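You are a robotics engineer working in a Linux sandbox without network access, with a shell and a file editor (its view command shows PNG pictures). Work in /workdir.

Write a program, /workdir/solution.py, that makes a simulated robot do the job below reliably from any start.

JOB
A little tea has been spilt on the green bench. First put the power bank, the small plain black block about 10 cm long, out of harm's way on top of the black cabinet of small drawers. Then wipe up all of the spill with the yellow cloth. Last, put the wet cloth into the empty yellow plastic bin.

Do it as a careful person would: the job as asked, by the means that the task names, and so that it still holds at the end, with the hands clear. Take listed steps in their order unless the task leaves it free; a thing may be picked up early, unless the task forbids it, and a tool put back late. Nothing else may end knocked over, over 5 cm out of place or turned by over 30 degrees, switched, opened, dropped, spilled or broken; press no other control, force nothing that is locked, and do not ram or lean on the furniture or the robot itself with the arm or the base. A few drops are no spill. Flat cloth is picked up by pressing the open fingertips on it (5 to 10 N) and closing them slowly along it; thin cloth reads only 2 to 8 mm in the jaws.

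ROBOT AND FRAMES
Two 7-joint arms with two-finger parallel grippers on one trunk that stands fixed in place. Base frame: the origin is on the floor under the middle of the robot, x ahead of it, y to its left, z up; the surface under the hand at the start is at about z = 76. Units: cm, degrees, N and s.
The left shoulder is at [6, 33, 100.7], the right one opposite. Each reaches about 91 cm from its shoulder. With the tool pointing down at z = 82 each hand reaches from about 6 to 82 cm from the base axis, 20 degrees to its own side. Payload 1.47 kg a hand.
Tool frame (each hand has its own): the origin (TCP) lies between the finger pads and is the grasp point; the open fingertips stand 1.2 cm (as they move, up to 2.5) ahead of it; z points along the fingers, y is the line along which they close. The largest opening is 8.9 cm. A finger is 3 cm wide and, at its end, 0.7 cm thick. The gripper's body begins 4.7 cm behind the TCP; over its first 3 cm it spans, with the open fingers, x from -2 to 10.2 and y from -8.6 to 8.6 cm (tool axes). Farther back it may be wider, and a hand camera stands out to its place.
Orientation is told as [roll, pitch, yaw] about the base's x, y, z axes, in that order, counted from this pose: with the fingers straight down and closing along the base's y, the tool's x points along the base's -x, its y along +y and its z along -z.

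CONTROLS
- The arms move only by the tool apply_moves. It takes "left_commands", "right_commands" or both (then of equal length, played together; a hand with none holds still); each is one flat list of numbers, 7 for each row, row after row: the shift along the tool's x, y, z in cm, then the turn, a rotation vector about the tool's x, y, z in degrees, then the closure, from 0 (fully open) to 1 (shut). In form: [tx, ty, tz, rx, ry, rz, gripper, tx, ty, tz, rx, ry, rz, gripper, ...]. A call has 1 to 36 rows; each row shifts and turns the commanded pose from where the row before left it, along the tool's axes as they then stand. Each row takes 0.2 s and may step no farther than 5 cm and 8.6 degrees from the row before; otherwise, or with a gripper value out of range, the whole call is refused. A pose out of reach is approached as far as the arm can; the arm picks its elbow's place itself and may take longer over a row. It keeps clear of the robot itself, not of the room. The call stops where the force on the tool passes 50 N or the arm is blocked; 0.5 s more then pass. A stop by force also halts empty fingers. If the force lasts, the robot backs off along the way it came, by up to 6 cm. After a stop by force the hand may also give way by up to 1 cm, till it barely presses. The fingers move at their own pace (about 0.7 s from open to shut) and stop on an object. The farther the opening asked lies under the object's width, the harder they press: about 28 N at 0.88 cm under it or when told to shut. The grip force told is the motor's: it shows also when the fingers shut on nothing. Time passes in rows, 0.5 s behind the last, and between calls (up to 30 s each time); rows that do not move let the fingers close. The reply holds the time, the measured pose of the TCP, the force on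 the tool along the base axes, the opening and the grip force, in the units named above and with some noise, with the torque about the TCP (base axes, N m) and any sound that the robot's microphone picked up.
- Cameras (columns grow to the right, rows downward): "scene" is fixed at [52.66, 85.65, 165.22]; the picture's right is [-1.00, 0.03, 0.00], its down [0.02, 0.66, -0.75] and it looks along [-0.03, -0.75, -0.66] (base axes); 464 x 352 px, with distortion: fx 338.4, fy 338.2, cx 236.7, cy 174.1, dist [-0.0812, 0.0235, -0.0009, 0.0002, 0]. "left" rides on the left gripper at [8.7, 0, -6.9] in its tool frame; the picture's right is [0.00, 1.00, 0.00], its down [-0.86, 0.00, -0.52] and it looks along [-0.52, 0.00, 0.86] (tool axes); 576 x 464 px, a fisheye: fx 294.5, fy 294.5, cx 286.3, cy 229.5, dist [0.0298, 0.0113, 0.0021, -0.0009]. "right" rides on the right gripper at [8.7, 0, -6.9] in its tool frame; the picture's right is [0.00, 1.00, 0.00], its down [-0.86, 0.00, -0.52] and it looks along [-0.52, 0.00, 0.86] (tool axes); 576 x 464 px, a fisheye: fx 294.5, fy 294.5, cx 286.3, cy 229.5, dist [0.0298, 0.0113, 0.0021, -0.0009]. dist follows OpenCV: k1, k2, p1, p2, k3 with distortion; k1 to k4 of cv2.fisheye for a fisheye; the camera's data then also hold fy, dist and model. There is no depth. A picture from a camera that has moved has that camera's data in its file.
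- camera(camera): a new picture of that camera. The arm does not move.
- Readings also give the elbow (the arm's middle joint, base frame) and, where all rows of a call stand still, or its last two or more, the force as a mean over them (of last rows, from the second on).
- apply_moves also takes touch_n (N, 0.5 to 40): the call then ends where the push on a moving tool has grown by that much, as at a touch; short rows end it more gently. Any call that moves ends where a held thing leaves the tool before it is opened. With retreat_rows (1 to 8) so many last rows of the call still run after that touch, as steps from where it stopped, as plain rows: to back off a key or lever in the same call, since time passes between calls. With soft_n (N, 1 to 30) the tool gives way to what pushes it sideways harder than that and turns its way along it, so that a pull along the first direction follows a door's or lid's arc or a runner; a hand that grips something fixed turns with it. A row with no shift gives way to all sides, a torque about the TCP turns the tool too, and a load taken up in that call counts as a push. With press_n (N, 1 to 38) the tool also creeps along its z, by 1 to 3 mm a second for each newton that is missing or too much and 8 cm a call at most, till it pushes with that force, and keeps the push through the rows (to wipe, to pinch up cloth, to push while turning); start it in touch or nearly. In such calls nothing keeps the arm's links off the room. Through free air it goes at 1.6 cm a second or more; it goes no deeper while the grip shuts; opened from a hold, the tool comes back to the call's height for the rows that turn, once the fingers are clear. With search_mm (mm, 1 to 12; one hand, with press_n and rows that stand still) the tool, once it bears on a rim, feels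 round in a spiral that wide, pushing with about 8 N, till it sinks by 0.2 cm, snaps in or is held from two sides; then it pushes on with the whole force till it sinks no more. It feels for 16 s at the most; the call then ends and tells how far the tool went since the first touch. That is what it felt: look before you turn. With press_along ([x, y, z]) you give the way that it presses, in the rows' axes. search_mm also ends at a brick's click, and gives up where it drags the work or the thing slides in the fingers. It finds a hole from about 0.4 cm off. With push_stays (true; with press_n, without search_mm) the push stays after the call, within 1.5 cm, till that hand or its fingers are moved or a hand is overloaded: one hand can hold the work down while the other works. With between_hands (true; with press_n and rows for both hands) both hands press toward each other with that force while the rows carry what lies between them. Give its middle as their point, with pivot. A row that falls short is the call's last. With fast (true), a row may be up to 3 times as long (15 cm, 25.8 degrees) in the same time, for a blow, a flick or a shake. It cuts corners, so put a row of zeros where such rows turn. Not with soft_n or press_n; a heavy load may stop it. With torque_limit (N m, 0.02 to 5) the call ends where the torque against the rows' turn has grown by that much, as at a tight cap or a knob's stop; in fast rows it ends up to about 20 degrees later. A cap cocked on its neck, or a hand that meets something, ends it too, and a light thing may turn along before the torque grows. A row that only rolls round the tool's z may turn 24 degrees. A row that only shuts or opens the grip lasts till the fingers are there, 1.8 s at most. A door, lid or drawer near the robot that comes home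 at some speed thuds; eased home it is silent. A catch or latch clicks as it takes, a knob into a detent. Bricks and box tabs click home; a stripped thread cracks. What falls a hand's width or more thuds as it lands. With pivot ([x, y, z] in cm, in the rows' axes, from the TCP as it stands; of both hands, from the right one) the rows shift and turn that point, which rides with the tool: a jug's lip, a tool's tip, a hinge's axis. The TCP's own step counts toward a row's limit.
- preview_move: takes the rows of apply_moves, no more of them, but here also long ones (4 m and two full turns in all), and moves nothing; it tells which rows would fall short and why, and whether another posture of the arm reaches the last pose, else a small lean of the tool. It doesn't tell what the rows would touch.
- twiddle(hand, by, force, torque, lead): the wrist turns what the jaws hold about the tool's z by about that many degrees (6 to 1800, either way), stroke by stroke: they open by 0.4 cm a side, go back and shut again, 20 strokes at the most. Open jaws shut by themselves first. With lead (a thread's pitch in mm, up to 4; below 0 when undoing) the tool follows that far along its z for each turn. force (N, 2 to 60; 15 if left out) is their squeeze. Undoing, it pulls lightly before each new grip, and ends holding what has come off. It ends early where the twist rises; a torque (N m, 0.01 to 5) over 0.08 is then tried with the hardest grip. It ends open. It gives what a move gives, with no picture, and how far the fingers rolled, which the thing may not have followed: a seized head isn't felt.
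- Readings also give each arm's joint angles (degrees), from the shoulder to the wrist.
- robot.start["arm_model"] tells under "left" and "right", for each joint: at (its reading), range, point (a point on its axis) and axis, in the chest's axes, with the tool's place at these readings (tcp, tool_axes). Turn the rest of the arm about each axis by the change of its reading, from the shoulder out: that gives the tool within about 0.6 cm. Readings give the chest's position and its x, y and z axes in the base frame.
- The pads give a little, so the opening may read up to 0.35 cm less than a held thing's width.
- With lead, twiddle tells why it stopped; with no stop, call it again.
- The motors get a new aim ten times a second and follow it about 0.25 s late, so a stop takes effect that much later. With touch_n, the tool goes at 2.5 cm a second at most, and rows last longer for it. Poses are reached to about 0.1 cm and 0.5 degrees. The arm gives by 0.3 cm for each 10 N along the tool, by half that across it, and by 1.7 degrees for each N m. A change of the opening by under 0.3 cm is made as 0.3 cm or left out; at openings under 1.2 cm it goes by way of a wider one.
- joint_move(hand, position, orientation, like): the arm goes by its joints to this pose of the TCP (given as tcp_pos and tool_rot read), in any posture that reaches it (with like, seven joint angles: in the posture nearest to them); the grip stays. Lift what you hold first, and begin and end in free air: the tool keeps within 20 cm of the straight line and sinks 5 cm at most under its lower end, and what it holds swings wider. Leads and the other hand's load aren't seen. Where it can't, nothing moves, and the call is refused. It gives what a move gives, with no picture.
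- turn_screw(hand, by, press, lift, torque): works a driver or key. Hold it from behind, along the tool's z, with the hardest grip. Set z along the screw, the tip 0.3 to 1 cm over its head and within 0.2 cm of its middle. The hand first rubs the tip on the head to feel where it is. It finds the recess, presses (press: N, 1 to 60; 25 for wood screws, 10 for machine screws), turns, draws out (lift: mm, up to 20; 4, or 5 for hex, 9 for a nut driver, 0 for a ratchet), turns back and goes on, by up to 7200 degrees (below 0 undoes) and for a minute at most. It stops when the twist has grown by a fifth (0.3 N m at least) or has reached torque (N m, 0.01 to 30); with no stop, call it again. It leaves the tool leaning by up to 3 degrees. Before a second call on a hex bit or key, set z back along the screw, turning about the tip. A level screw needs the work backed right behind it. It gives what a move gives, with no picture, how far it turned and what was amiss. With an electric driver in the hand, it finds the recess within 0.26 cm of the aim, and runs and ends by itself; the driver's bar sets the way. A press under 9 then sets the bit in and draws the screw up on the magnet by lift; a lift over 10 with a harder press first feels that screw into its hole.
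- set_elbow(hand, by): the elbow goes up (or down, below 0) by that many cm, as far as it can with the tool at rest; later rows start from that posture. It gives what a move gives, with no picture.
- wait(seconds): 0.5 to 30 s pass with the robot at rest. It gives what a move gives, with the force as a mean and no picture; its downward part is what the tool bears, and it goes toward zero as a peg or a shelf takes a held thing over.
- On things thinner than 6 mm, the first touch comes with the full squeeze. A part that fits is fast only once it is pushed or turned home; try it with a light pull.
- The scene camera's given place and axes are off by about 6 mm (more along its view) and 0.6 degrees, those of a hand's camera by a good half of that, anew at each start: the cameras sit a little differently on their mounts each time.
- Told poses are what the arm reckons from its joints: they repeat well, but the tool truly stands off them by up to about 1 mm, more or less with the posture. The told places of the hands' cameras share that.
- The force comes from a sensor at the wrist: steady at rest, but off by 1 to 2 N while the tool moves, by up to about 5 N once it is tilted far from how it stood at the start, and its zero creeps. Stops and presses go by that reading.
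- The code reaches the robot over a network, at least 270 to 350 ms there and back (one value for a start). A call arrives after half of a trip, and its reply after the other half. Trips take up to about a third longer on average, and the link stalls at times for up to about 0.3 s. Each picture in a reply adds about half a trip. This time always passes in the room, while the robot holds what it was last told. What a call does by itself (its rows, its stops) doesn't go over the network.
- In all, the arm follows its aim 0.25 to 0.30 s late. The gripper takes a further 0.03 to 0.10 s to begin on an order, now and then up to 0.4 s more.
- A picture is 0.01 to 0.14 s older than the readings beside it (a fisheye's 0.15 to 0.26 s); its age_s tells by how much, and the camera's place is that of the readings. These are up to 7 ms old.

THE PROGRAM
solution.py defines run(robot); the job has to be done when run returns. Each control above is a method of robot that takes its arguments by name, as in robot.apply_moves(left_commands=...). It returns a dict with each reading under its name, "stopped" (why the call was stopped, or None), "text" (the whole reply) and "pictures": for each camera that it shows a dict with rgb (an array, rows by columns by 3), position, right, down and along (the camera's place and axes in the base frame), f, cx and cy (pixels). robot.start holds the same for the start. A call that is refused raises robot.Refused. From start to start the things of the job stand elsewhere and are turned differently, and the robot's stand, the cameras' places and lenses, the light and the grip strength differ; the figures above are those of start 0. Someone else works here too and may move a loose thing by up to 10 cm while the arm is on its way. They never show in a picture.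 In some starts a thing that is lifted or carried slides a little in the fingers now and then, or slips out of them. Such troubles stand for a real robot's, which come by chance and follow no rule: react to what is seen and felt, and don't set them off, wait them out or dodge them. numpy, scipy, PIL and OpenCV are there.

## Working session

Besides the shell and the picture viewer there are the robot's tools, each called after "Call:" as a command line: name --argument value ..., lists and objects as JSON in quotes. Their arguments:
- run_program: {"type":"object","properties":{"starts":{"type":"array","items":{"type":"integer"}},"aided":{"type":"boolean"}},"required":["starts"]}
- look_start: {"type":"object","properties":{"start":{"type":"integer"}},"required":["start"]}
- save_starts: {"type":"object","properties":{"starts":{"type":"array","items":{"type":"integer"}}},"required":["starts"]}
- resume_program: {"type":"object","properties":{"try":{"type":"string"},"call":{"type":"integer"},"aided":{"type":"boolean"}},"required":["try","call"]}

Start 0 reads:
time_s: 0.0
left_tcp_pos: [32.74, 21.46, 121.99]
left_tool_rot: [0.0, 0.0, 0.0]
left_wrist_force: [0.0, 0.0, 0.0]
left_wrist_torque: [0.0, 0.0, 0.0]
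left_opening: 8.89
left_finger_force: 0.0
left_joint angles: [80.8, -36.3, -30.5, 99.1, -18.9, 112.1, -132.0]
left_elbow: [6.4, 47.0, 126.99]
right_tcp_pos: [37.97, -9.61, 122.02]
right_tool_rot: [0.0, 0.0, 0.0]
right_wrist_force: [0.0, 0.0, 0.0]
right_wrist_torque: [0.0, 0.0, 0.0]
right_opening: 8.89
right_finger_force: 0.2
right_joint angles: [37.1, -8.5, -0.8, 83.7, -0.1, 104.8, -143.7]
right_elbow: [6.7, -32.5, 130.5]
chest position: [0.0, 0.0, 100.69]
chest axes: [[1.0, -0.0002, 0.0], [0.0002, 1.0, 0.0], [0.0, 0.0, 1.0]]
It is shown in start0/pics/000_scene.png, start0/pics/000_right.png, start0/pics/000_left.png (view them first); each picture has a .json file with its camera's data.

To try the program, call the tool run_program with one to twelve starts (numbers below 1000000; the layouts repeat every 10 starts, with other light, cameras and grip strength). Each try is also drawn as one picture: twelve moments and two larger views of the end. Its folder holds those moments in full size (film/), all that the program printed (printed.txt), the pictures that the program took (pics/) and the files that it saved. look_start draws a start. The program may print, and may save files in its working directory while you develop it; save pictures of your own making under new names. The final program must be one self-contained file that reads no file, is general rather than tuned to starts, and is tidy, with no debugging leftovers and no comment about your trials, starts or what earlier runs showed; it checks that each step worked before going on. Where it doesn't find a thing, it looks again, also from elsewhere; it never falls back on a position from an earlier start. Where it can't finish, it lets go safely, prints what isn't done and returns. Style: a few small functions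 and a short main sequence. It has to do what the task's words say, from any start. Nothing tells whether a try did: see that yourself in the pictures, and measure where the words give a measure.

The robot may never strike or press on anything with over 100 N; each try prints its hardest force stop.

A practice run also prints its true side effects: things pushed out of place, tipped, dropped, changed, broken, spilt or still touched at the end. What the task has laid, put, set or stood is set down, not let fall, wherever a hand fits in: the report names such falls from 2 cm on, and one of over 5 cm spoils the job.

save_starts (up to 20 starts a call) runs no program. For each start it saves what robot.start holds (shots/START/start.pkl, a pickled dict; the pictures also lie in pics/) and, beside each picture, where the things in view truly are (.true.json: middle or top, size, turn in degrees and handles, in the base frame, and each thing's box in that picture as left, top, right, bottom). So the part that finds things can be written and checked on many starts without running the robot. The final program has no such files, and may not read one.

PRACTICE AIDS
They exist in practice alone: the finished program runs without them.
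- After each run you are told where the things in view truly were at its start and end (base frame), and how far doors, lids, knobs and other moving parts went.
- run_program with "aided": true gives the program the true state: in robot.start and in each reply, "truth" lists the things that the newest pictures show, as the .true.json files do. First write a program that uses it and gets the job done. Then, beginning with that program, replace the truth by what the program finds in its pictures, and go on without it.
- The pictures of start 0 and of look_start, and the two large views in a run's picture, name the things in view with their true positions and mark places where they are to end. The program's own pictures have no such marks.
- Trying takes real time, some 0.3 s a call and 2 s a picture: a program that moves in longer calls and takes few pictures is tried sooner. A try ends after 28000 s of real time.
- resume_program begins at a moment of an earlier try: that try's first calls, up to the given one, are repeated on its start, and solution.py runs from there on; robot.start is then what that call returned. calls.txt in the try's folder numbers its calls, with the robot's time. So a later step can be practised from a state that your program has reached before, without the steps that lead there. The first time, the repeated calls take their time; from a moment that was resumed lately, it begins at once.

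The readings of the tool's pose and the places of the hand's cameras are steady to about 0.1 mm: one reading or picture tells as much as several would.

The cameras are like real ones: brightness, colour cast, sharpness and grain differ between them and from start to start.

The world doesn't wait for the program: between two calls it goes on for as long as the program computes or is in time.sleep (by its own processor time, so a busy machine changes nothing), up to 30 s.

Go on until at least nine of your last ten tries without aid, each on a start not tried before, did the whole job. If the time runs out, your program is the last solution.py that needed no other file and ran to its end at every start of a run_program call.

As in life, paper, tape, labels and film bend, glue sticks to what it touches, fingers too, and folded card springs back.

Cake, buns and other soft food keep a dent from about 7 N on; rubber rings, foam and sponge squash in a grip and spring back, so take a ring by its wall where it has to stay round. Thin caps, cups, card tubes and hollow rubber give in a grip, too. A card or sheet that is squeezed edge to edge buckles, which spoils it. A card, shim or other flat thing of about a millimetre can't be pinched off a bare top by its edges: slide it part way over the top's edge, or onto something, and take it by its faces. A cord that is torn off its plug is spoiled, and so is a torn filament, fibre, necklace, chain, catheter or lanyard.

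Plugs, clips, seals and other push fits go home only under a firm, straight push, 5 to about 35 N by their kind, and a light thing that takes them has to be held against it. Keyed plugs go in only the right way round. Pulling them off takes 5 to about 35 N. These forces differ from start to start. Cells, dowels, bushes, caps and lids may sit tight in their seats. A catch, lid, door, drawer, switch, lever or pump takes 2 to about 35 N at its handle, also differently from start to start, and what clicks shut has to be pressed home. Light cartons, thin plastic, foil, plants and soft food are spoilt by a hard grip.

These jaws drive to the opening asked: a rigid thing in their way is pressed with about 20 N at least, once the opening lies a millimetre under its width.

```bash
cd /workdir; ls -laR . | head -50; cat start0/pics/*.json; nproc; free -g; python3 -c "import cv2, numpy, scipy; print(cv2.__version__, numpy.__version__, scipy.__version__)"
```

```text
.:
total 16
drwxr-xr-x  4 agent agent 4096 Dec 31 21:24 .
drwxr-xr-x 22 root  root  4096 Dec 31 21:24 ..
drwxr-xr-x  2 agent agent 4096 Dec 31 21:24 pics
drwxr-xr-x  3 agent agent 4096 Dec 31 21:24 start0

./pics:
total 8
drwxr-xr-x 2 agent agent 4096 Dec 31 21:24 .
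drwxr-xr-x 4 agent agent 4096 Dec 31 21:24 ..

./start0:
total 12
drwxr-xr-x 3 agent agent 4096 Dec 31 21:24 .
drwxr-xr-x 4 agent agent 4096 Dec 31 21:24 ..
drwxr-xr-x 2 agent agent 4096 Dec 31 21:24 pics

./start0/pics:
total 1016
drwxr-xr-x 2 agent agent   4096 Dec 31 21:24 .
drwxr-xr-x 3 agent agent   4096 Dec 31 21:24 ..
-rw-r--r-- 1 agent agent    270 Jan  1  1970 000_left.json
-rw-r--r-- 1 agent agent 416808 Jan  1  1970 000_left.png
-rw-r--r-- 1 agent agent    267 Jan  1  1970 000_right.json
-rw-r--r-- 1 agent agent 387035 Jan  1  1970 000_right.png
-rw-r--r-- 1 agent agent    275 Jan  1  1970 000_scene.json
-rw-r--r-- 1 agent agent 209371 Jan  1  1970 000_scene.png
{"position": [23.99, 21.54, 128.87], "right": [-0.0003, 1.0, 0.0009], "down": [0.8561, -0.0002, 0.5169], "along": [0.5169, 0.0009, -0.8561], "f": 294.5, "cx": 286.3, "cy": 229.5, "fy": 294.5, "dist": [0.0298, 0.0113, 0.0021, -0.0009], "model": "fisheye", "age_s": 0.209}{"position": [29.3, -9.5, 129.01], "right": [0.0002, 1.0, 0.0006], "down": [0.8558, -0.0005, 0.5174], "along": [0.5174, 0.0004, -0.8558], "f": 294.5, "cx": 286.3, "cy": 229.5, "fy": 294.5, "dist": [0.0298, 0.0113, 0.0021, -0.0009], "model": "fisheye", "age_s": 0.184}{"position": [52.66, 85.65, 165.22], "right": [-0.9994, 0.0342, 0.0], "down": [0.0225, 0.6567, -0.7538], "along": [-0.0258, -0.7534, -0.6571], "f": 338.4, "cx": 236.7, "cy": 174.1, "fy": 338.2, "dist": [-0.0812, 0.0235, -0.0009, 0.0002, 0], "model": "radial", "age_s": 0.035}2
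               total        used        free      shared  buff/cache   available
Mem:               3           0           3           0           0           3
Swap:              0           0           0
4.12.0 2.3.5 1.16.1
```

View /workdir/start0/pics/000_scene.png

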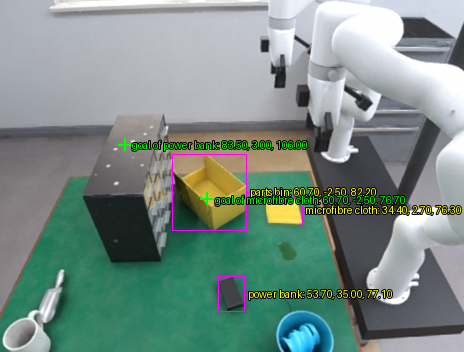

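View /workdir/start0/pics/000_right.png

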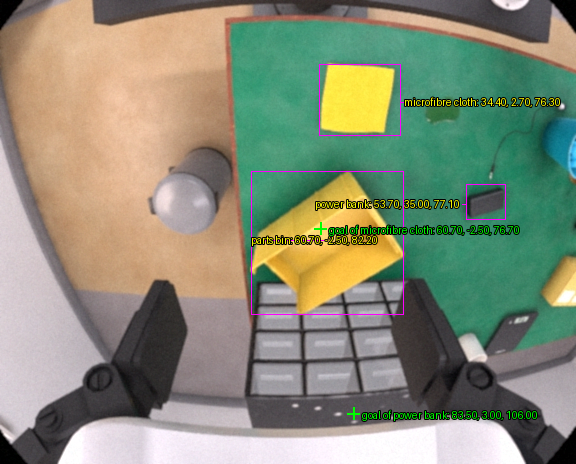

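View /workdir/start0/pics/000_left.png

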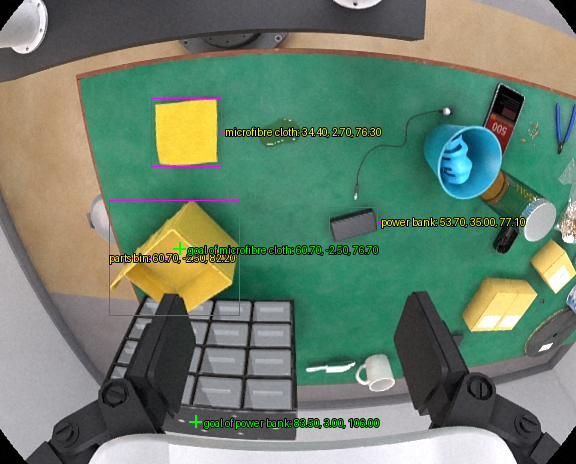

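Call:
save_starts --starts '[0,1,2,3,4,5,6,7,8,9,10,11,12,13,14,15,16,17,18,19]'

```text
shots/0: start.pkl, pics/000_scene.true.json, pics/000_right.true.json, pics/000_left.true.json
shots/1: start.pkl, pics/000_scene.true.json, pics/000_right.true.json, pics/000_left.true.json
shots/2: start.pkl, pics/000_scene.true.json, pics/000_right.true.json, pics/000_left.true.json
shots/3: start.pkl, pics/000_scene.true.json, pics/000_right.true.json, pics/000_left.true.json
shots/4: start.pkl, pics/000_scene.true.json, pics/000_right.true.json, pics/000_left.true.json
shots/5: start.pkl, pics/000_scene.true.json, pics/000_right.true.json, pics/000_left.true.json
shots/6: start.pkl, pics/000_scene.true.json, pics/000_right.true.json, pics/000_left.true.json
shots/7: start.pkl, pics/000_scene.true.json, pics/000_right.true.json, pics/000_left.true.json
shots/8: start.pkl, pics/000_scene.true.json, pics/000_right.true.json, pics/000_left.true.json
shots/9: start.pkl, pics/000_scene.true.json, pics/000_right.true.json, pics/000_left.true.json
shots/10: start.pkl, pics/000_scene.true.json, pics/000_right.true.json, pics/000_left.true.json
shots/11: start.pkl, pics/000_scene.true.json, pics/000_right.true.json, pics/000_left.true.json
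shots/12: start.pkl, pics/000_scene.true.json, pics/000_right.true.json, pics/000_left.true.json
shots/13: start.pkl, pics/000_scene.true.json, pics/000_right.true.json, pics/000_left.true.json
shots/14: start.pkl, pics/000_scene.true.json, pics/000_right.true.json, pics/000_left.true.json
shots/15: start.pkl, pics/000_scene.true.json, pics/000_right.true.json, pics/000_left.true.json
shots/16: start.pkl, pics/000_scene.true.json, pics/000_right.true.json, pics/000_left.true.json
shots/17: start.pkl, pics/000_scene.true.json, pics/000_right.true.json, pics/000_left.true.json
shots/18: start.pkl, pics/000_scene.true.json, pics/000_right.true.json, pics/000_left.true.json
shots/19: start.pkl, pics/000_scene.true.json, pics/000_right.true.json, pics/000_left.true.json
```

```bash
cd /workdir; ls -R shots/0; for i in 0 1; do for c in scene left right; do cat shots/$i/pics/000_$c.true.json; echo; done; done; python3 -c "
import pickle
s=pickle.load(open('shots/0/start.pkl','rb'))
for k,v in s.items():
    if k=='pictures':
        for c,p in v.items(): print(c,{a:(b if a!='rgb' else b.shape) for a,b in p.items()})
    else: print(k,repr(v))
"
```

```text
shots/0:
pics
start.pkl

shots/0/pics:
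000_left.json
000_left.png
000_left.true.json
000_right.json
000_right.png
000_right.true.json
000_scene.json
000_scene.png
000_scene.true.json
{"time_s": 0.0, "things": [{"name": "power bank", "centre": [53.7, 35.0, 77.1], "size": [9.5, 5.0, 2.2], "yaw": 107.0, "tilt": 0, "foot_top_z": [76.0, 78.2], "box": [218, 276, 244, 311]}, {"name": "parts cabinet top", "top": [83.5, 3.0, 106.0], "size": [38.8, 14.8], "yaw": -90.0}, {"name": "microfibre cloth", "centre": [34.4, 2.7, 76.3], "corners": [[40.1, 8.2, 76.3], [28.5, 9.0, 76.5], [28.4, -2.6, 76.5], [39.9, -3.5, 76.3]], "top_z": 76.5, "own_corners": [[28.5, 9.0, 76.5], [28.4, -2.6, 76.5], [39.9, -3.5, 76.3], [40.1, 8.2, 76.3]], "lies_open": 1.0, "box": [265, 198, 302, 225]}, {"name": "parts bin", "centre": [60.7, -2.5, 82.2], "size": [15.0, 23.5, 12.5], "yaw": 38.0, "tilt": 0, "foot_top_z": [76.0, 88.5], "handles": [[67.8, -11.5, 82.5]], "box": [172, 154, 246, 230]}]}
{"time_s": 0.0, "things": [{"name": "power bank", "centre": [53.7, 35.0, 77.1], "size": [9.5, 5.0, 2.2], "yaw": 107.0, "tilt": 0, "foot_top_z": [76.0, 78.2], "box": [329, 207, 377, 243]}, {"name": "parts cabinet top", "top": [83.5, 3.0, 106.0], "size": [38.8, 14.8], "yaw": -90.0}, {"name": "microfibre cloth", "centre": [34.4, 2.7, 76.3], "corners": [[40.1, 8.2, 76.3], [28.5, 9.0, 76.5], [28.4, -2.6, 76.5], [39.9, -3.5, 76.3]], "top_z": 76.5, "own_corners": [[28.5, 9.0, 76.5], [28.4, -2.6, 76.5], [39.9, -3.5, 76.3], [40.1, 8.2, 76.3]], "lies_open": 1.0, "box": [151, 98, 221, 166]}, {"name": "parts bin", "centre": [60.7, -2.5, 82.2], "size": [15.0, 23.5, 12.5], "yaw": 38.0, "tilt": 0, "foot_top_z": [76.0, 88.5], "handles": [[67.8, -11.5, 82.5]], "box": [109, 200, 239, 315]}]}
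{"time_s": 0.0, "things": [{"name": "power bank", "centre": [53.7, 35.0, 77.1], "size": [9.5, 5.0, 2.2], "yaw": 107.0, "tilt": 0, "foot_top_z": [76.0, 78.2], "box": [466, 184, 505, 219]}, {"name": "parts cabinet top", "top": [83.5, 3.0, 106.0], "size": [38.8, 14.8], "yaw": -90.0}, {"name": "microfibre cloth", "centre": [34.4, 2.7, 76.3], "corners": [[40.1, 8.2, 76.3], [28.5, 9.0, 76.5], [28.4, -2.6, 76.5], [39.9, -3.5, 76.3]], "top_z": 76.5, "own_corners": [[28.5, 9.0, 76.5], [28.4, -2.6, 76.5], [39.9, -3.5, 76.3], [40.1, 8.2, 76.3]], "lies_open": 1.0, "box": [319, 64, 400, 135]}, {"name": "parts bin", "centre": [60.7, -2.5, 82.2], "size": [15.0, 23.5, 12.5], "yaw": 38.0, "tilt": 0, "foot_top_z": [76.0, 88.5], "handles": [[67.8, -11.5, 82.5]], "box": [251, 171, 403, 314]}]}
{"time_s": 0.0, "things": [{"name": "power bank", "centre": [48.5, 15.8, 77.1], "size": [9.5, 5.0, 2.2], "yaw": -71.0, "tilt": 0, "foot_top_z": [76.0, 78.2], "box": [232, 179, 247, 202]}, {"name": "parts cabinet top", "top": [83.5, -2.0, 106.0], "size": [38.8, 14.8], "yaw": -90.0}, {"name": "microfibre cloth", "centre": [34.4, -2.3, 76.3], "corners": [[40.1, 3.2, 76.3], [28.5, 4.0, 76.5], [28.4, -7.6, 76.5], [39.9, -8.5, 76.3]], "top_z": 76.5, "own_corners": [[28.5, 4.0, 76.5], [28.4, -7.6, 76.5], [39.9, -8.5, 76.3], [40.1, 3.2, 76.3]], "lies_open": 1.0, "box": [158, 203, 205, 240]}, {"name": "parts bin", "centre": [59.2, -15.8, 82.2], "size": [15.0, 23.5, 12.5], "yaw": 170.0, "tilt": 0, "foot_top_z": [76.0, 88.5], "handles": [[61.1, -4.5, 82.5]], "box": [199, 212, 288, 321]}]}
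{"time_s": 0.0, "things": [{"name": "power bank", "centre": [48.5, 15.8, 77.1], "size": [9.5, 5.0, 2.2], "yaw": -71.0, "tilt": 0, "foot_top_z": [76.0, 78.2], "box": [282, 177, 331, 211]}, {"name": "parts cabinet top", "top": [83.5, -2.0, 106.0], "size": [38.8, 14.8], "yaw": -90.0}, {"name": "microfibre cloth", "centre": [34.4, -2.3, 76.3], "corners": [[40.1, 3.2, 76.3], [28.5, 4.0, 76.5], [28.4, -7.6, 76.5], [39.9, -8.5, 76.3]], "top_z": 76.5, "own_corners": [[28.5, 4.0, 76.5], [28.4, -7.6, 76.5], [39.9, -8.5, 76.3], [40.1, 3.2, 76.3]], "lies_open": 1.0, "box": [189, 101, 251, 161]}, {"name": "parts bin", "centre": [59.2, -15.8, 82.2], "size": [15.0, 23.5, 12.5], "yaw": 170.0, "tilt": 0, "foot_top_z": [76.0, 88.5], "handles": [[61.1, -4.5, 82.5]], "box": [109, 201, 224, 297]}]}
{"time_s": 0.0, "things": [{"name": "power bank", "centre": [48.5, 15.8, 77.1], "size": [9.5, 5.0, 2.2], "yaw": -71.0, "tilt": 0, "foot_top_z": [76.0, 78.2], "box": [421, 171, 468, 210]}, {"name": "parts cabinet top", "top": [83.5, -2.0, 106.0], "size": [38.8, 14.8], "yaw": -90.0}, {"name": "microfibre cloth", "centre": [34.4, -2.3, 76.3], "corners": [[40.1, 3.2, 76.3], [28.5, 4.0, 76.5], [28.4, -7.6, 76.5], [39.9, -8.5, 76.3]], "top_z": 76.5, "own_corners": [[28.5, 4.0, 76.5], [28.4, -7.6, 76.5], [39.9, -8.5, 76.3], [40.1, 3.2, 76.3]], "lies_open": 1.0, "box": [330, 77, 411, 149]}, {"name": "parts bin", "centre": [59.2, -15.8, 82.2], "size": [15.0, 23.5, 12.5], "yaw": 170.0, "tilt": 0, "foot_top_z": [76.0, 88.5], "handles": [[61.1, -4.5, 82.5]], "box": [223, 195, 368, 307]}]}
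stopped None
text 'time_s: 0.0\nleft_tcp_pos: [32.74, 21.46, 121.99]\nleft_tool_rot: [0.0, 0.0, 0.0]\nleft_wrist_force: [0.0, 0.0, 0.0]\nleft_wrist_torque: [0.0, 0.0, 0.0]\nleft_opening: 8.89\nleft_finger_force: 0.0\nleft_joint angles: [80.8, -36.3, -30.5, 99.1, -18.9, 112.1, -132.0]\nleft_elbow: [6.4, 47.0, 126.99]\nright_tcp_pos: [37.97, -9.61, 122.02]\nright_tool_rot: [0.0, 0.0, 0.0]\nright_wrist_force: [0.0, 0.0, 0.0]\nright_wrist_torque: [0.0, 0.0, 0.0]\nright_opening: 8.89\nright_finger_force: 0.2\nright_joint angles: [37.1, -8.5, -0.8, 83.7, -0.1, 104.8, -143.7]\nright_elbow: [6.7, -32.5, 130.5]\nchest position: [0.0, 0.0, 100.69]\nchest axes: [[1.0, -0.0002, 0.0], [0.0002, 1.0, 0.0], [0.0, 0.0, 1.0]]'
time_s 0.0
left_tcp_pos [32.74, 21.46, 121.99]
left_tool_rot [0.0, 0.0, 0.0]
left_wrist_force [0.0, 0.0, 0.0]
left_wrist_torque [0.0, 0.0, 0.0]
left_opening 8.89
left_finger_force 0.0
left_joint angles [80.8, -36.3, -30.5, 99.1, -18.9, 112.1, -132.0]
left_elbow [6.4, 47.0, 126.99]
right_tcp_pos [37.97, -9.61, 122.02]
right_tool_rot [0.0, 0.0, 0.0]
right_wrist_force [0.0, 0.0, 0.0]
right_wrist_torque [0.0, 0.0, 0.0]
right_opening 8.89
right_finger_force 0.2
right_joint angles [37.1, -8.5, -0.8, 83.7, -0.1, 104.8, -143.7]
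right_elbow [6.7, -32.5, 130.5]
chest position [0.0, 0.0, 100.69]
chest axes [[1.0, -0.0002, 0.0], [0.0002, 1.0, 0.0], [0.0, 0.0, 1.0]]
scene {'position': array([ 52.66,  85.65, 165.22]), 'right': array([-0.9994,  0.0342,  0.    ]), 'down': array([ 0.0225,  0.6567, -0.7538]), 'along': array([-0.0258, -0.7534, -0.6571]), 'f': 338.4, 'cx': 236.7, 'cy': 174.1, 'fy': 338.2, 'dist': array([-0.0812,  0.0235, -0.0009,  0.0002,  0.    ]), 'model': 'radial', 'age_s': 0.035, 'rgb': (352, 464, 3)}
right {'position': array([ 29.3 ,  -9.5 , 129.01]), 'right': array([2.e-04, 1.e+00, 6.e-04]), 'down': array([ 8.558e-01, -5.000e-04,  5.174e-01]), 'along': array([ 5.174e-01,  4.000e-04, -8.558e-01]), 'f': 294.5, 'cx': 286.3, 'cy': 229.5, 'fy': 294.5, 'dist': array([ 0.0298,  0.0113,  0.0021, -0.0009]), 'model': 'fisheye', 'age_s': 0.184, 'rgb': (464, 576, 3)}
left {'position': array([ 23.99,  21.54, 128.87]), 'right': array([-3.e-04,  1.e+00,  9.e-04]), 'down': array([ 8.561e-01, -2.000e-04,  5.169e-01]), 'along': array([ 0.5169,  0.0009, -0.8561]), 'f': 294.5, 'cx': 286.3, 'cy': 229.5, 'fy': 294.5, 'dist': array([ 0.0298,  0.0113,  0.0021, -0.0009]), 'model': 'fisheye', 'age_s': 0.209, 'rgb': (464, 576, 3)}
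arm_model {'left': {'at': [80.79, -36.34, -30.5, 99.11, -18.94, 112.15, -131.98], 'range': [[-175.0, 175.0], [-116.0, 118.0], [-175.0, 175.0], [-3.0, 181.0], [-175.0, 175.0], [-95.0, 178.0], [-175.0, 175.0]], 'point': [[6.0, 33.0, 0.0], [6.0, 33.0, 0.0], [3.22, 50.14, 23.6], [6.43, 46.97, 26.28], [27.68, 27.11, 45.97], [27.68, 27.11, 45.97], [32.75, 21.46, 36.27]], 'axis': [[0.0, 0.0, -1.0], [0.9871, 0.1601, 0.0], [0.0949, -0.5849, -0.8055], [0.785, 0.5415, -0.3008], [-0.6195, 0.6888, -0.3766], [0.7436, 0.6687, 0.0], [0.0003, -0.0003, 1.0]], 'slides': [False, False, False, False, False, False, False], 'tcp': [32.75, 21.47, 21.29], 'tool_axes': [[-1.0, 0.0003, 0.0003], [0.0003, 1.0, 0.0003], [-0.0003, 0.0003, -1.0]]}, 'right': {'at': [37.07, -8.5, -0.75, 83.72, -0.12, 104.77, -143.67], 'range': [[-175.0, 175.0], [-116.0, 118.0], [-175.0, 175.0], [-3.0, 181.0], [-175.0, 175.0], [-95.0, 178.0], [-175.0, 175.0]], 'point': [[6.0, -33.0, 0.0], [6.0, -33.0, 0.0], [2.54, -35.61, 28.98], [6.73, -32.54, 29.75], [31.83, -14.12, 45.99], [31.83, -14.12, 45.99], [37.96, -9.62, 36.29]], 'axis': [[0.0, 0.0, 1.0], [-0.6028, 0.7979, 0.0], [-0.118, -0.0891, 0.989], [-0.5923, 0.8057, 0.0019], [0.7793, 0.5723, 0.2551], [-0.5919, 0.806, -0.0001], [0.0002, 0.0, -1.0]], 'slides': [False, False, False, False, False, False, False], 'tcp': [37.97, -9.62, 21.31], 'tool_axes': [[-1.0, 0.0006, -0.0002], [0.0006, 1.0, 0.0], [0.0002, 0.0, -1.0]]}}
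```

```bash
cd /workdir; mkdir -p dev; cat > dev/montage.py <<'E'
import pickle, cv2, numpy as np, json
for a in range(0,20,2):
    rows=[]
    for i in range(a,a+2):
        s=pickle.load(open(f'shots/{i}/start.pkl','rb'))
        ims=[]
        for c in ['scene','left','right']:
            im=s['pictures'][c]['rgb'][:,:,::-1].copy()
            if c=='scene': im=cv2.resize(im,(612,464))
            cv2.putText(im,f'{i} {c}',(5,20),0,0.7,(0,0,255),2)
            ims.append(im)
        rows.append(np.hstack(ims))
    cv2.imwrite(f'dev/m{a}.png',np.vstack(rows))
for i in range(20):
    s=pickle.load(open(f'shots/{i}/start.pkl','rb'))
    t={}
    for c in ['scene','left','right']:
        for x in json.load(open(f'shots/{i}/pics/000_{c}.true.json'))['things']: t[x['name']]=x
    print(i,s['left_tcp_pos'],s['right_tcp_pos'],s['pictures']['scene']['position'],s['chest position'])
    for n,x in t.items(): print('    ',n,{k:v for k,v in x.items() if k in('centre','top','size','yaw','corners')})
E
python3 dev/montage.py
```

```text
0 [32.74, 21.46, 121.99] [37.97, -9.61, 122.02] [ 52.66  85.65 165.22] [0.0, 0.0, 100.69]
     power bank {'centre': [53.7, 35.0, 77.1], 'size': [9.5, 5.0, 2.2], 'yaw': 107.0}
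     parts cabinet top {'top': [83.5, 3.0, 106.0], 'size': [38.8, 14.8], 'yaw': -90.0}
     microfibre cloth {'centre': [34.4, 2.7, 76.3], 'corners': [[40.1, 8.2, 76.3], [28.5, 9.0, 76.5], [28.4, -2.6, 76.5], [39.9, -3.5, 76.3]]}
     parts bin {'centre': [60.7, -2.5, 82.2], 'size': [15.0, 23.5, 12.5], 'yaw': 38.0}
1 [30.06, 11.07, 129.1] [35.55, -16.49, 121.98] [ 70.93 -67.18 165.95] [0.0, 0.02, 100.69]
     power bank {'centre': [48.5, 15.8, 77.1], 'size': [9.5, 5.0, 2.2], 'yaw': -71.0}
     parts cabinet top {'top': [83.5, -2.0, 106.0], 'size': [38.8, 14.8], 'yaw': -90.0}
     microfibre cloth {'centre': [34.4, -2.3, 76.3], 'corners': [[40.1, 3.2, 76.3], [28.5, 4.0, 76.5], [28.4, -7.6, 76.5], [39.9, -8.5, 76.3]]}
     parts bin {'centre': [59.2, -15.8, 82.2], 'size': [15.0, 23.5, 12.5], 'yaw': 170.0}
2 [36.33, 14.66, 125.08] [35.84, -16.0, 122.0] [ 92.66  97.85 167.36] [-0.0, 0.01, 100.71]
     power bank {'centre': [48.2, 19.0, 77.1], 'size': [9.5, 5.0, 2.2], 'yaw': -92.0}
     parts cabinet top {'top': [83.5, -2.0, 106.0], 'size': [38.8, 14.8], 'yaw': -90.0}
     microfibre cloth {'centre': [34.4, -2.3, 76.3], 'corners': [[40.1, 3.2, 76.3], [28.5, 4.0, 76.5], [28.4, -7.6, 76.5], [39.9, -8.5, 76.3]]}
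     parts bin {'centre': [56.9, -16.6, 82.2], 'size': [15.0, 23.5, 12.5], 'yaw': 1.0}
3 [35.89, 15.59, 122.0] [29.21, -13.15, 128.33] [ 76.59 -63.53 171.13] [0.01, 0.01, 100.71]
     power bank {'centre': [72.0, 15.5, 77.1], 'size': [9.5, 5.0, 2.2], 'yaw': 7.0}
     parts cabinet top {'top': [83.5, -7.0, 106.0], 'size': [38.8, 14.8], 'yaw': -90.0}
     microfibre cloth {'centre': [34.4, -7.3, 76.3], 'corners': [[40.1, -1.8, 76.3], [28.5, -1.0, 76.5], [28.4, -12.6, 76.5], [39.9, -13.5, 76.3]]}
     parts bin {'centre': [53.5, -19.6, 82.2], 'size': [15.0, 23.5, 12.5], 'yaw': -151.0}
4 [37.56, 10.96, 122.01] [28.67, -14.27, 130.03] [ 68.11  53.65 176.18] [0.03, 0.01, 100.69]
     power bank {'centre': [54.6, 20.0, 77.1], 'size': [9.5, 5.0, 2.2], 'yaw': 42.0}
     parts cabinet top {'top': [83.5, -7.0, 106.0], 'size': [38.8, 14.8], 'yaw': -90.0}
     microfibre cloth {'centre': [34.4, -7.3, 76.3], 'corners': [[40.1, -1.8, 76.3], [28.5, -1.0, 76.5], [28.4, -12.6, 76.5], [39.9, -13.5, 76.3]]}
     parts bin {'centre': [59.5, -18.1, 82.2], 'size': [15.0, 23.5, 12.5], 'yaw': -12.0}
5 [28.81, 14.2, 130.8] [30.94, -8.41, 125.07] [103.62  49.64 172.46] [0.0, -0.0, 100.7]
     power bank {'centre': [43.7, 31.8, 77.1], 'size': [9.5, 5.0, 2.2], 'yaw': 5.0}
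     parts cabinet top {'top': [88.5, 3.0, 106.0], 'size': [38.8, 14.8], 'yaw': -90.0}
     microfibre cloth {'centre': [39.4, 2.7, 76.3], 'corners': [[45.1, 8.2, 76.3], [33.5, 9.0, 76.5], [33.4, -2.6, 76.5], [44.9, -3.5, 76.3]]}
     parts bin {'centre': [64.1, -10.3, 82.2], 'size': [15.0, 23.5, 12.5], 'yaw': -85.0}
6 [35.53, 16.39, 125.98] [29.53, -12.59, 126.7] [101.26 -83.69 188.49] [-0.01, 0.01, 100.71]
     power bank {'centre': [54.8, 26.4, 77.1], 'size': [9.5, 5.0, 2.2], 'yaw': 41.0}
     parts cabinet top {'top': [83.5, -7.0, 106.0], 'size': [38.8, 14.8], 'yaw': -90.0}
     microfibre cloth {'centre': [34.4, -7.3, 76.3], 'corners': [[40.1, -1.8, 76.3], [28.5, -1.0, 76.5], [28.4, -12.6, 76.5], [39.9, -13.5, 76.3]]}
     parts bin {'centre': [55.3, 1.8, 82.2], 'size': [15.0, 23.5, 12.5], 'yaw': -153.0}
7 [30.34, 10.23, 128.7] [28.0, -15.64, 129.81] [ 77.69 -81.06 151.96] [0.02, 0.0, 100.7]
     power bank {'centre': [57.2, 9.9, 77.1], 'size': [9.5, 5.0, 2.2], 'yaw': -154.0}
     parts cabinet top {'top': [88.5, -7.0, 106.0], 'size': [38.8, 14.8], 'yaw': -90.0}
     microfibre cloth {'centre': [39.4, -7.3, 76.3], 'corners': [[45.1, -1.8, 76.3], [33.5, -1.0, 76.5], [33.4, -12.6, 76.5], [44.9, -13.5, 76.3]]}
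     parts bin {'centre': [59.5, -18.4, 82.2], 'size': [15.0, 23.5, 12.5], 'yaw': 80.0}
8 [35.86, 15.8, 125.35] [29.3, -13.09, 126.76] [ 99.74  36.41 174.39] [0.01, -0.0, 100.69]
     power bank {'centre': [68.6, 24.6, 77.1], 'size': [9.5, 5.0, 2.2], 'yaw': -30.0}
     parts cabinet top {'top': [83.5, -2.0, 106.0], 'size': [38.8, 14.8], 'yaw': -90.0}
     microfibre cloth {'centre': [34.4, -2.3, 76.3], 'corners': [[40.1, 3.2, 76.3], [28.5, 4.0, 76.5], [28.4, -7.6, 76.5], [39.9, -8.5, 76.3]]}
     parts bin {'centre': [60.4, -14.5, 82.2], 'size': [15.0, 23.5, 12.5], 'yaw': -1.0}
9 [33.27, 20.56, 126.2] [36.85, -13.43, 122.01] [ 97.55 -46.38 164.33] [0.0, 0.01, 100.68]
     power bank {'centre': [51.4, 12.2, 77.1], 'size': [9.5, 5.0, 2.2], 'yaw': 136.0}
     parts cabinet top {'top': [83.5, 3.0, 106.0], 'size': [38.8, 14.8], 'yaw': -90.0}
     microfibre cloth {'centre': [34.4, 2.7, 76.3], 'corners': [[40.1, 8.2, 76.3], [28.5, 9.0, 76.5], [28.4, -2.6, 76.5], [39.9, -3.5, 76.3]]}
     parts bin {'centre': [59.7, -4.6, 82.2], 'size': [15.0, 23.5, 12.5], 'yaw': 92.0}
10 [34.68, 18.23, 126.89] [38.55, -6.95, 122.01] [ 92.34 -54.91 157.52] [0.01, -0.01, 100.71]
     power bank {'centre': [53.7, 35.0, 77.1], 'size': [9.5, 5.0, 2.2], 'yaw': 107.0}
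     parts cabinet top {'top': [83.5, 3.0, 106.0], 'size': [38.8, 14.8], 'yaw': -90.0}
     microfibre cloth {'centre': [34.4, 2.7, 76.3], 'corners': [[40.1, 8.2, 76.3], [28.5, 9.0, 76.5], [28.4, -2.6, 76.5], [39.9, -3.5, 76.3]]}
     parts bin {'centre': [60.7, -2.5, 82.2], 'size': [15.0, 23.5, 12.5], 'yaw': 38.0}
11 [35.93, 15.66, 122.04] [28.64, -14.36, 130.34] [101.78  -6.64 179.  ] [0.01, 0.0, 100.69]
     power bank {'centre': [48.5, 15.8, 77.1], 'size': [9.5, 5.0, 2.2], 'yaw': -71.0}
     parts cabinet top {'top': [83.5, -2.0, 106.0], 'size': [38.8, 14.8], 'yaw': -90.0}
     microfibre cloth {'centre': [34.4, -2.3, 76.3], 'corners': [[40.1, 3.2, 76.3], [28.5, 4.0, 76.5], [28.4, -7.6, 76.5], [39.9, -8.5, 76.3]]}
     parts bin {'centre': [59.2, -15.8, 82.2], 'size': [15.0, 23.5, 12.5], 'yaw': 170.0}
12 [29.17, 13.2, 127.32] [35.38, -16.61, 122.01] [107.26  31.36 166.45] [0.0, 0.0, 100.69]
     power bank {'centre': [48.2, 19.0, 77.1], 'size': [9.5, 5.0, 2.2], 'yaw': -92.0}
     parts cabinet top {'top': [83.5, -2.0, 106.0], 'size': [38.8, 14.8], 'yaw': -90.0}
     microfibre cloth {'centre': [34.4, -2.3, 76.3], 'corners': [[40.1, 3.2, 76.3], [28.5, 4.0, 76.5], [28.4, -7.6, 76.5], [39.9, -8.5, 76.3]]}
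     parts bin {'centre': [56.9, -16.6, 82.2], 'size': [15.0, 23.5, 12.5], 'yaw': 1.0}
13 [37.01, 12.75, 121.95] [29.6, -12.53, 131.01] [ 99.94  46.12 157.87] [0.01, -0.01, 100.7]
     power bank {'centre': [72.0, 15.5, 77.1], 'size': [9.5, 5.0, 2.2], 'yaw': 7.0}
     parts cabinet top {'top': [83.5, -7.0, 106.0], 'size': [38.8, 14.8], 'yaw': -90.0}
     microfibre cloth {'centre': [34.4, -7.3, 76.3], 'corners': [[40.1, -1.8, 76.3], [28.5, -1.0, 76.5], [28.4, -12.6, 76.5], [39.9, -13.5, 76.3]]}
     parts bin {'centre': [53.5, -19.6, 82.2], 'size': [15.0, 23.5, 12.5], 'yaw': -151.0}
14 [37.62, 10.68, 121.99] [33.86, -19.81, 124.31] [ 76.52  51.8  174.9 ] [-0.0, -0.01, 100.7]
     power bank {'centre': [54.6, 20.0, 77.1], 'size': [9.5, 5.0, 2.2], 'yaw': 42.0}
     parts cabinet top {'top': [83.5, -7.0, 106.0], 'size': [38.8, 14.8], 'yaw': -90.0}
     microfibre cloth {'centre': [34.4, -7.3, 76.3], 'corners': [[40.1, -1.8, 76.3], [28.5, -1.0, 76.5], [28.4, -12.6, 76.5], [39.9, -13.5, 76.3]]}
     parts bin {'centre': [59.5, -18.1, 82.2], 'size': [15.0, 23.5, 12.5], 'yaw': -12.0}
15 [28.48, 14.66, 127.71] [30.9, -8.76, 126.65] [ 61.39 -69.76 155.79] [-0.0, 0.0, 100.7]
     power bank {'centre': [43.7, 31.8, 77.1], 'size': [9.5, 5.0, 2.2], 'yaw': 5.0}
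     parts cabinet top {'top': [88.5, 3.0, 106.0], 'size': [38.8, 14.8], 'yaw': -90.0}
     microfibre cloth {'centre': [39.4, 2.7, 76.3], 'corners': [[45.1, 8.2, 76.3], [33.5, 9.0, 76.5], [33.4, -2.6, 76.5], [44.9, -3.5, 76.3]]}
     parts bin {'centre': [64.1, -10.3, 82.2], 'size': [15.0, 23.5, 12.5], 'yaw': -85.0}
16 [34.61, 18.23, 122.06] [30.95, -8.11, 124.85] [ 74.8   52.6  182.47] [0.01, 0.01, 100.7]
     power bank {'centre': [54.8, 26.4, 77.1], 'size': [9.5, 5.0, 2.2], 'yaw': 41.0}
     parts cabinet top {'top': [83.5, -7.0, 106.0], 'size': [38.8, 14.8], 'yaw': -90.0}
     microfibre cloth {'centre': [34.4, -7.3, 76.3], 'corners': [[40.1, -1.8, 76.3], [28.5, -1.0, 76.5], [28.4, -12.6, 76.5], [39.9, -13.5, 76.3]]}
     parts bin {'centre': [55.3, 1.8, 82.2], 'size': [15.0, 23.5, 12.5], 'yaw': -153.0}
17 [38.11, 9.08, 122.01] [34.54, -18.48, 127.45] [ 62.95 -57.95 180.06] [0.02, 0.0, 100.71]
     power bank {'centre': [57.2, 9.9, 77.1], 'size': [9.5, 5.0, 2.2], 'yaw': -154.0}
     parts cabinet top {'top': [88.5, -7.0, 106.0], 'size': [38.8, 14.8], 'yaw': -90.0}
     microfibre cloth {'centre': [39.4, -7.3, 76.3], 'corners': [[45.1, -1.8, 76.3], [33.5, -1.0, 76.5], [33.4, -12.6, 76.5], [44.9, -13.5, 76.3]]}
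     parts bin {'centre': [59.5, -18.4, 82.2], 'size': [15.0, 23.5, 12.5], 'yaw': 80.0}
18 [35.51, 16.53, 121.97] [37.08, -12.55, 124.91] [ 78.47  73.14 155.37] [-0.01, 0.01, 100.69]
     power bank {'centre': [68.6, 24.6, 77.1], 'size': [9.5, 5.0, 2.2], 'yaw': -30.0}
     parts cabinet top {'top': [83.5, -2.0, 106.0], 'size': [38.8, 14.8], 'yaw': -90.0}
     microfibre cloth {'centre': [34.4, -2.3, 76.3], 'corners': [[40.1, 3.2, 76.3], [28.5, 4.0, 76.5], [28.4, -7.6, 76.5], [39.9, -8.5, 76.3]]}
     parts bin {'centre': [60.4, -14.5, 82.2], 'size': [15.0, 23.5, 12.5], 'yaw': -1.0}
19 [32.77, 21.42, 127.29] [30.58, -9.51, 129.63] [ 61.68  59.23 175.61] [0.02, -0.01, 100.7]
     power bank {'centre': [51.4, 12.2, 77.1], 'size': [9.5, 5.0, 2.2], 'yaw': 136.0}
     parts cabinet top {'top': [83.5, 3.0, 106.0], 'size': [38.8, 14.8], 'yaw': -90.0}
     microfibre cloth {'centre': [34.4, 2.7, 76.3], 'corners': [[40.1, 8.2, 76.3], [28.5, 9.0, 76.5], [28.4, -2.6, 76.5], [39.9, -3.5, 76.3]]}
     parts bin {'centre': [59.7, -4.6, 82.2], 'size': [15.0, 23.5, 12.5], 'yaw': 92.0}
```

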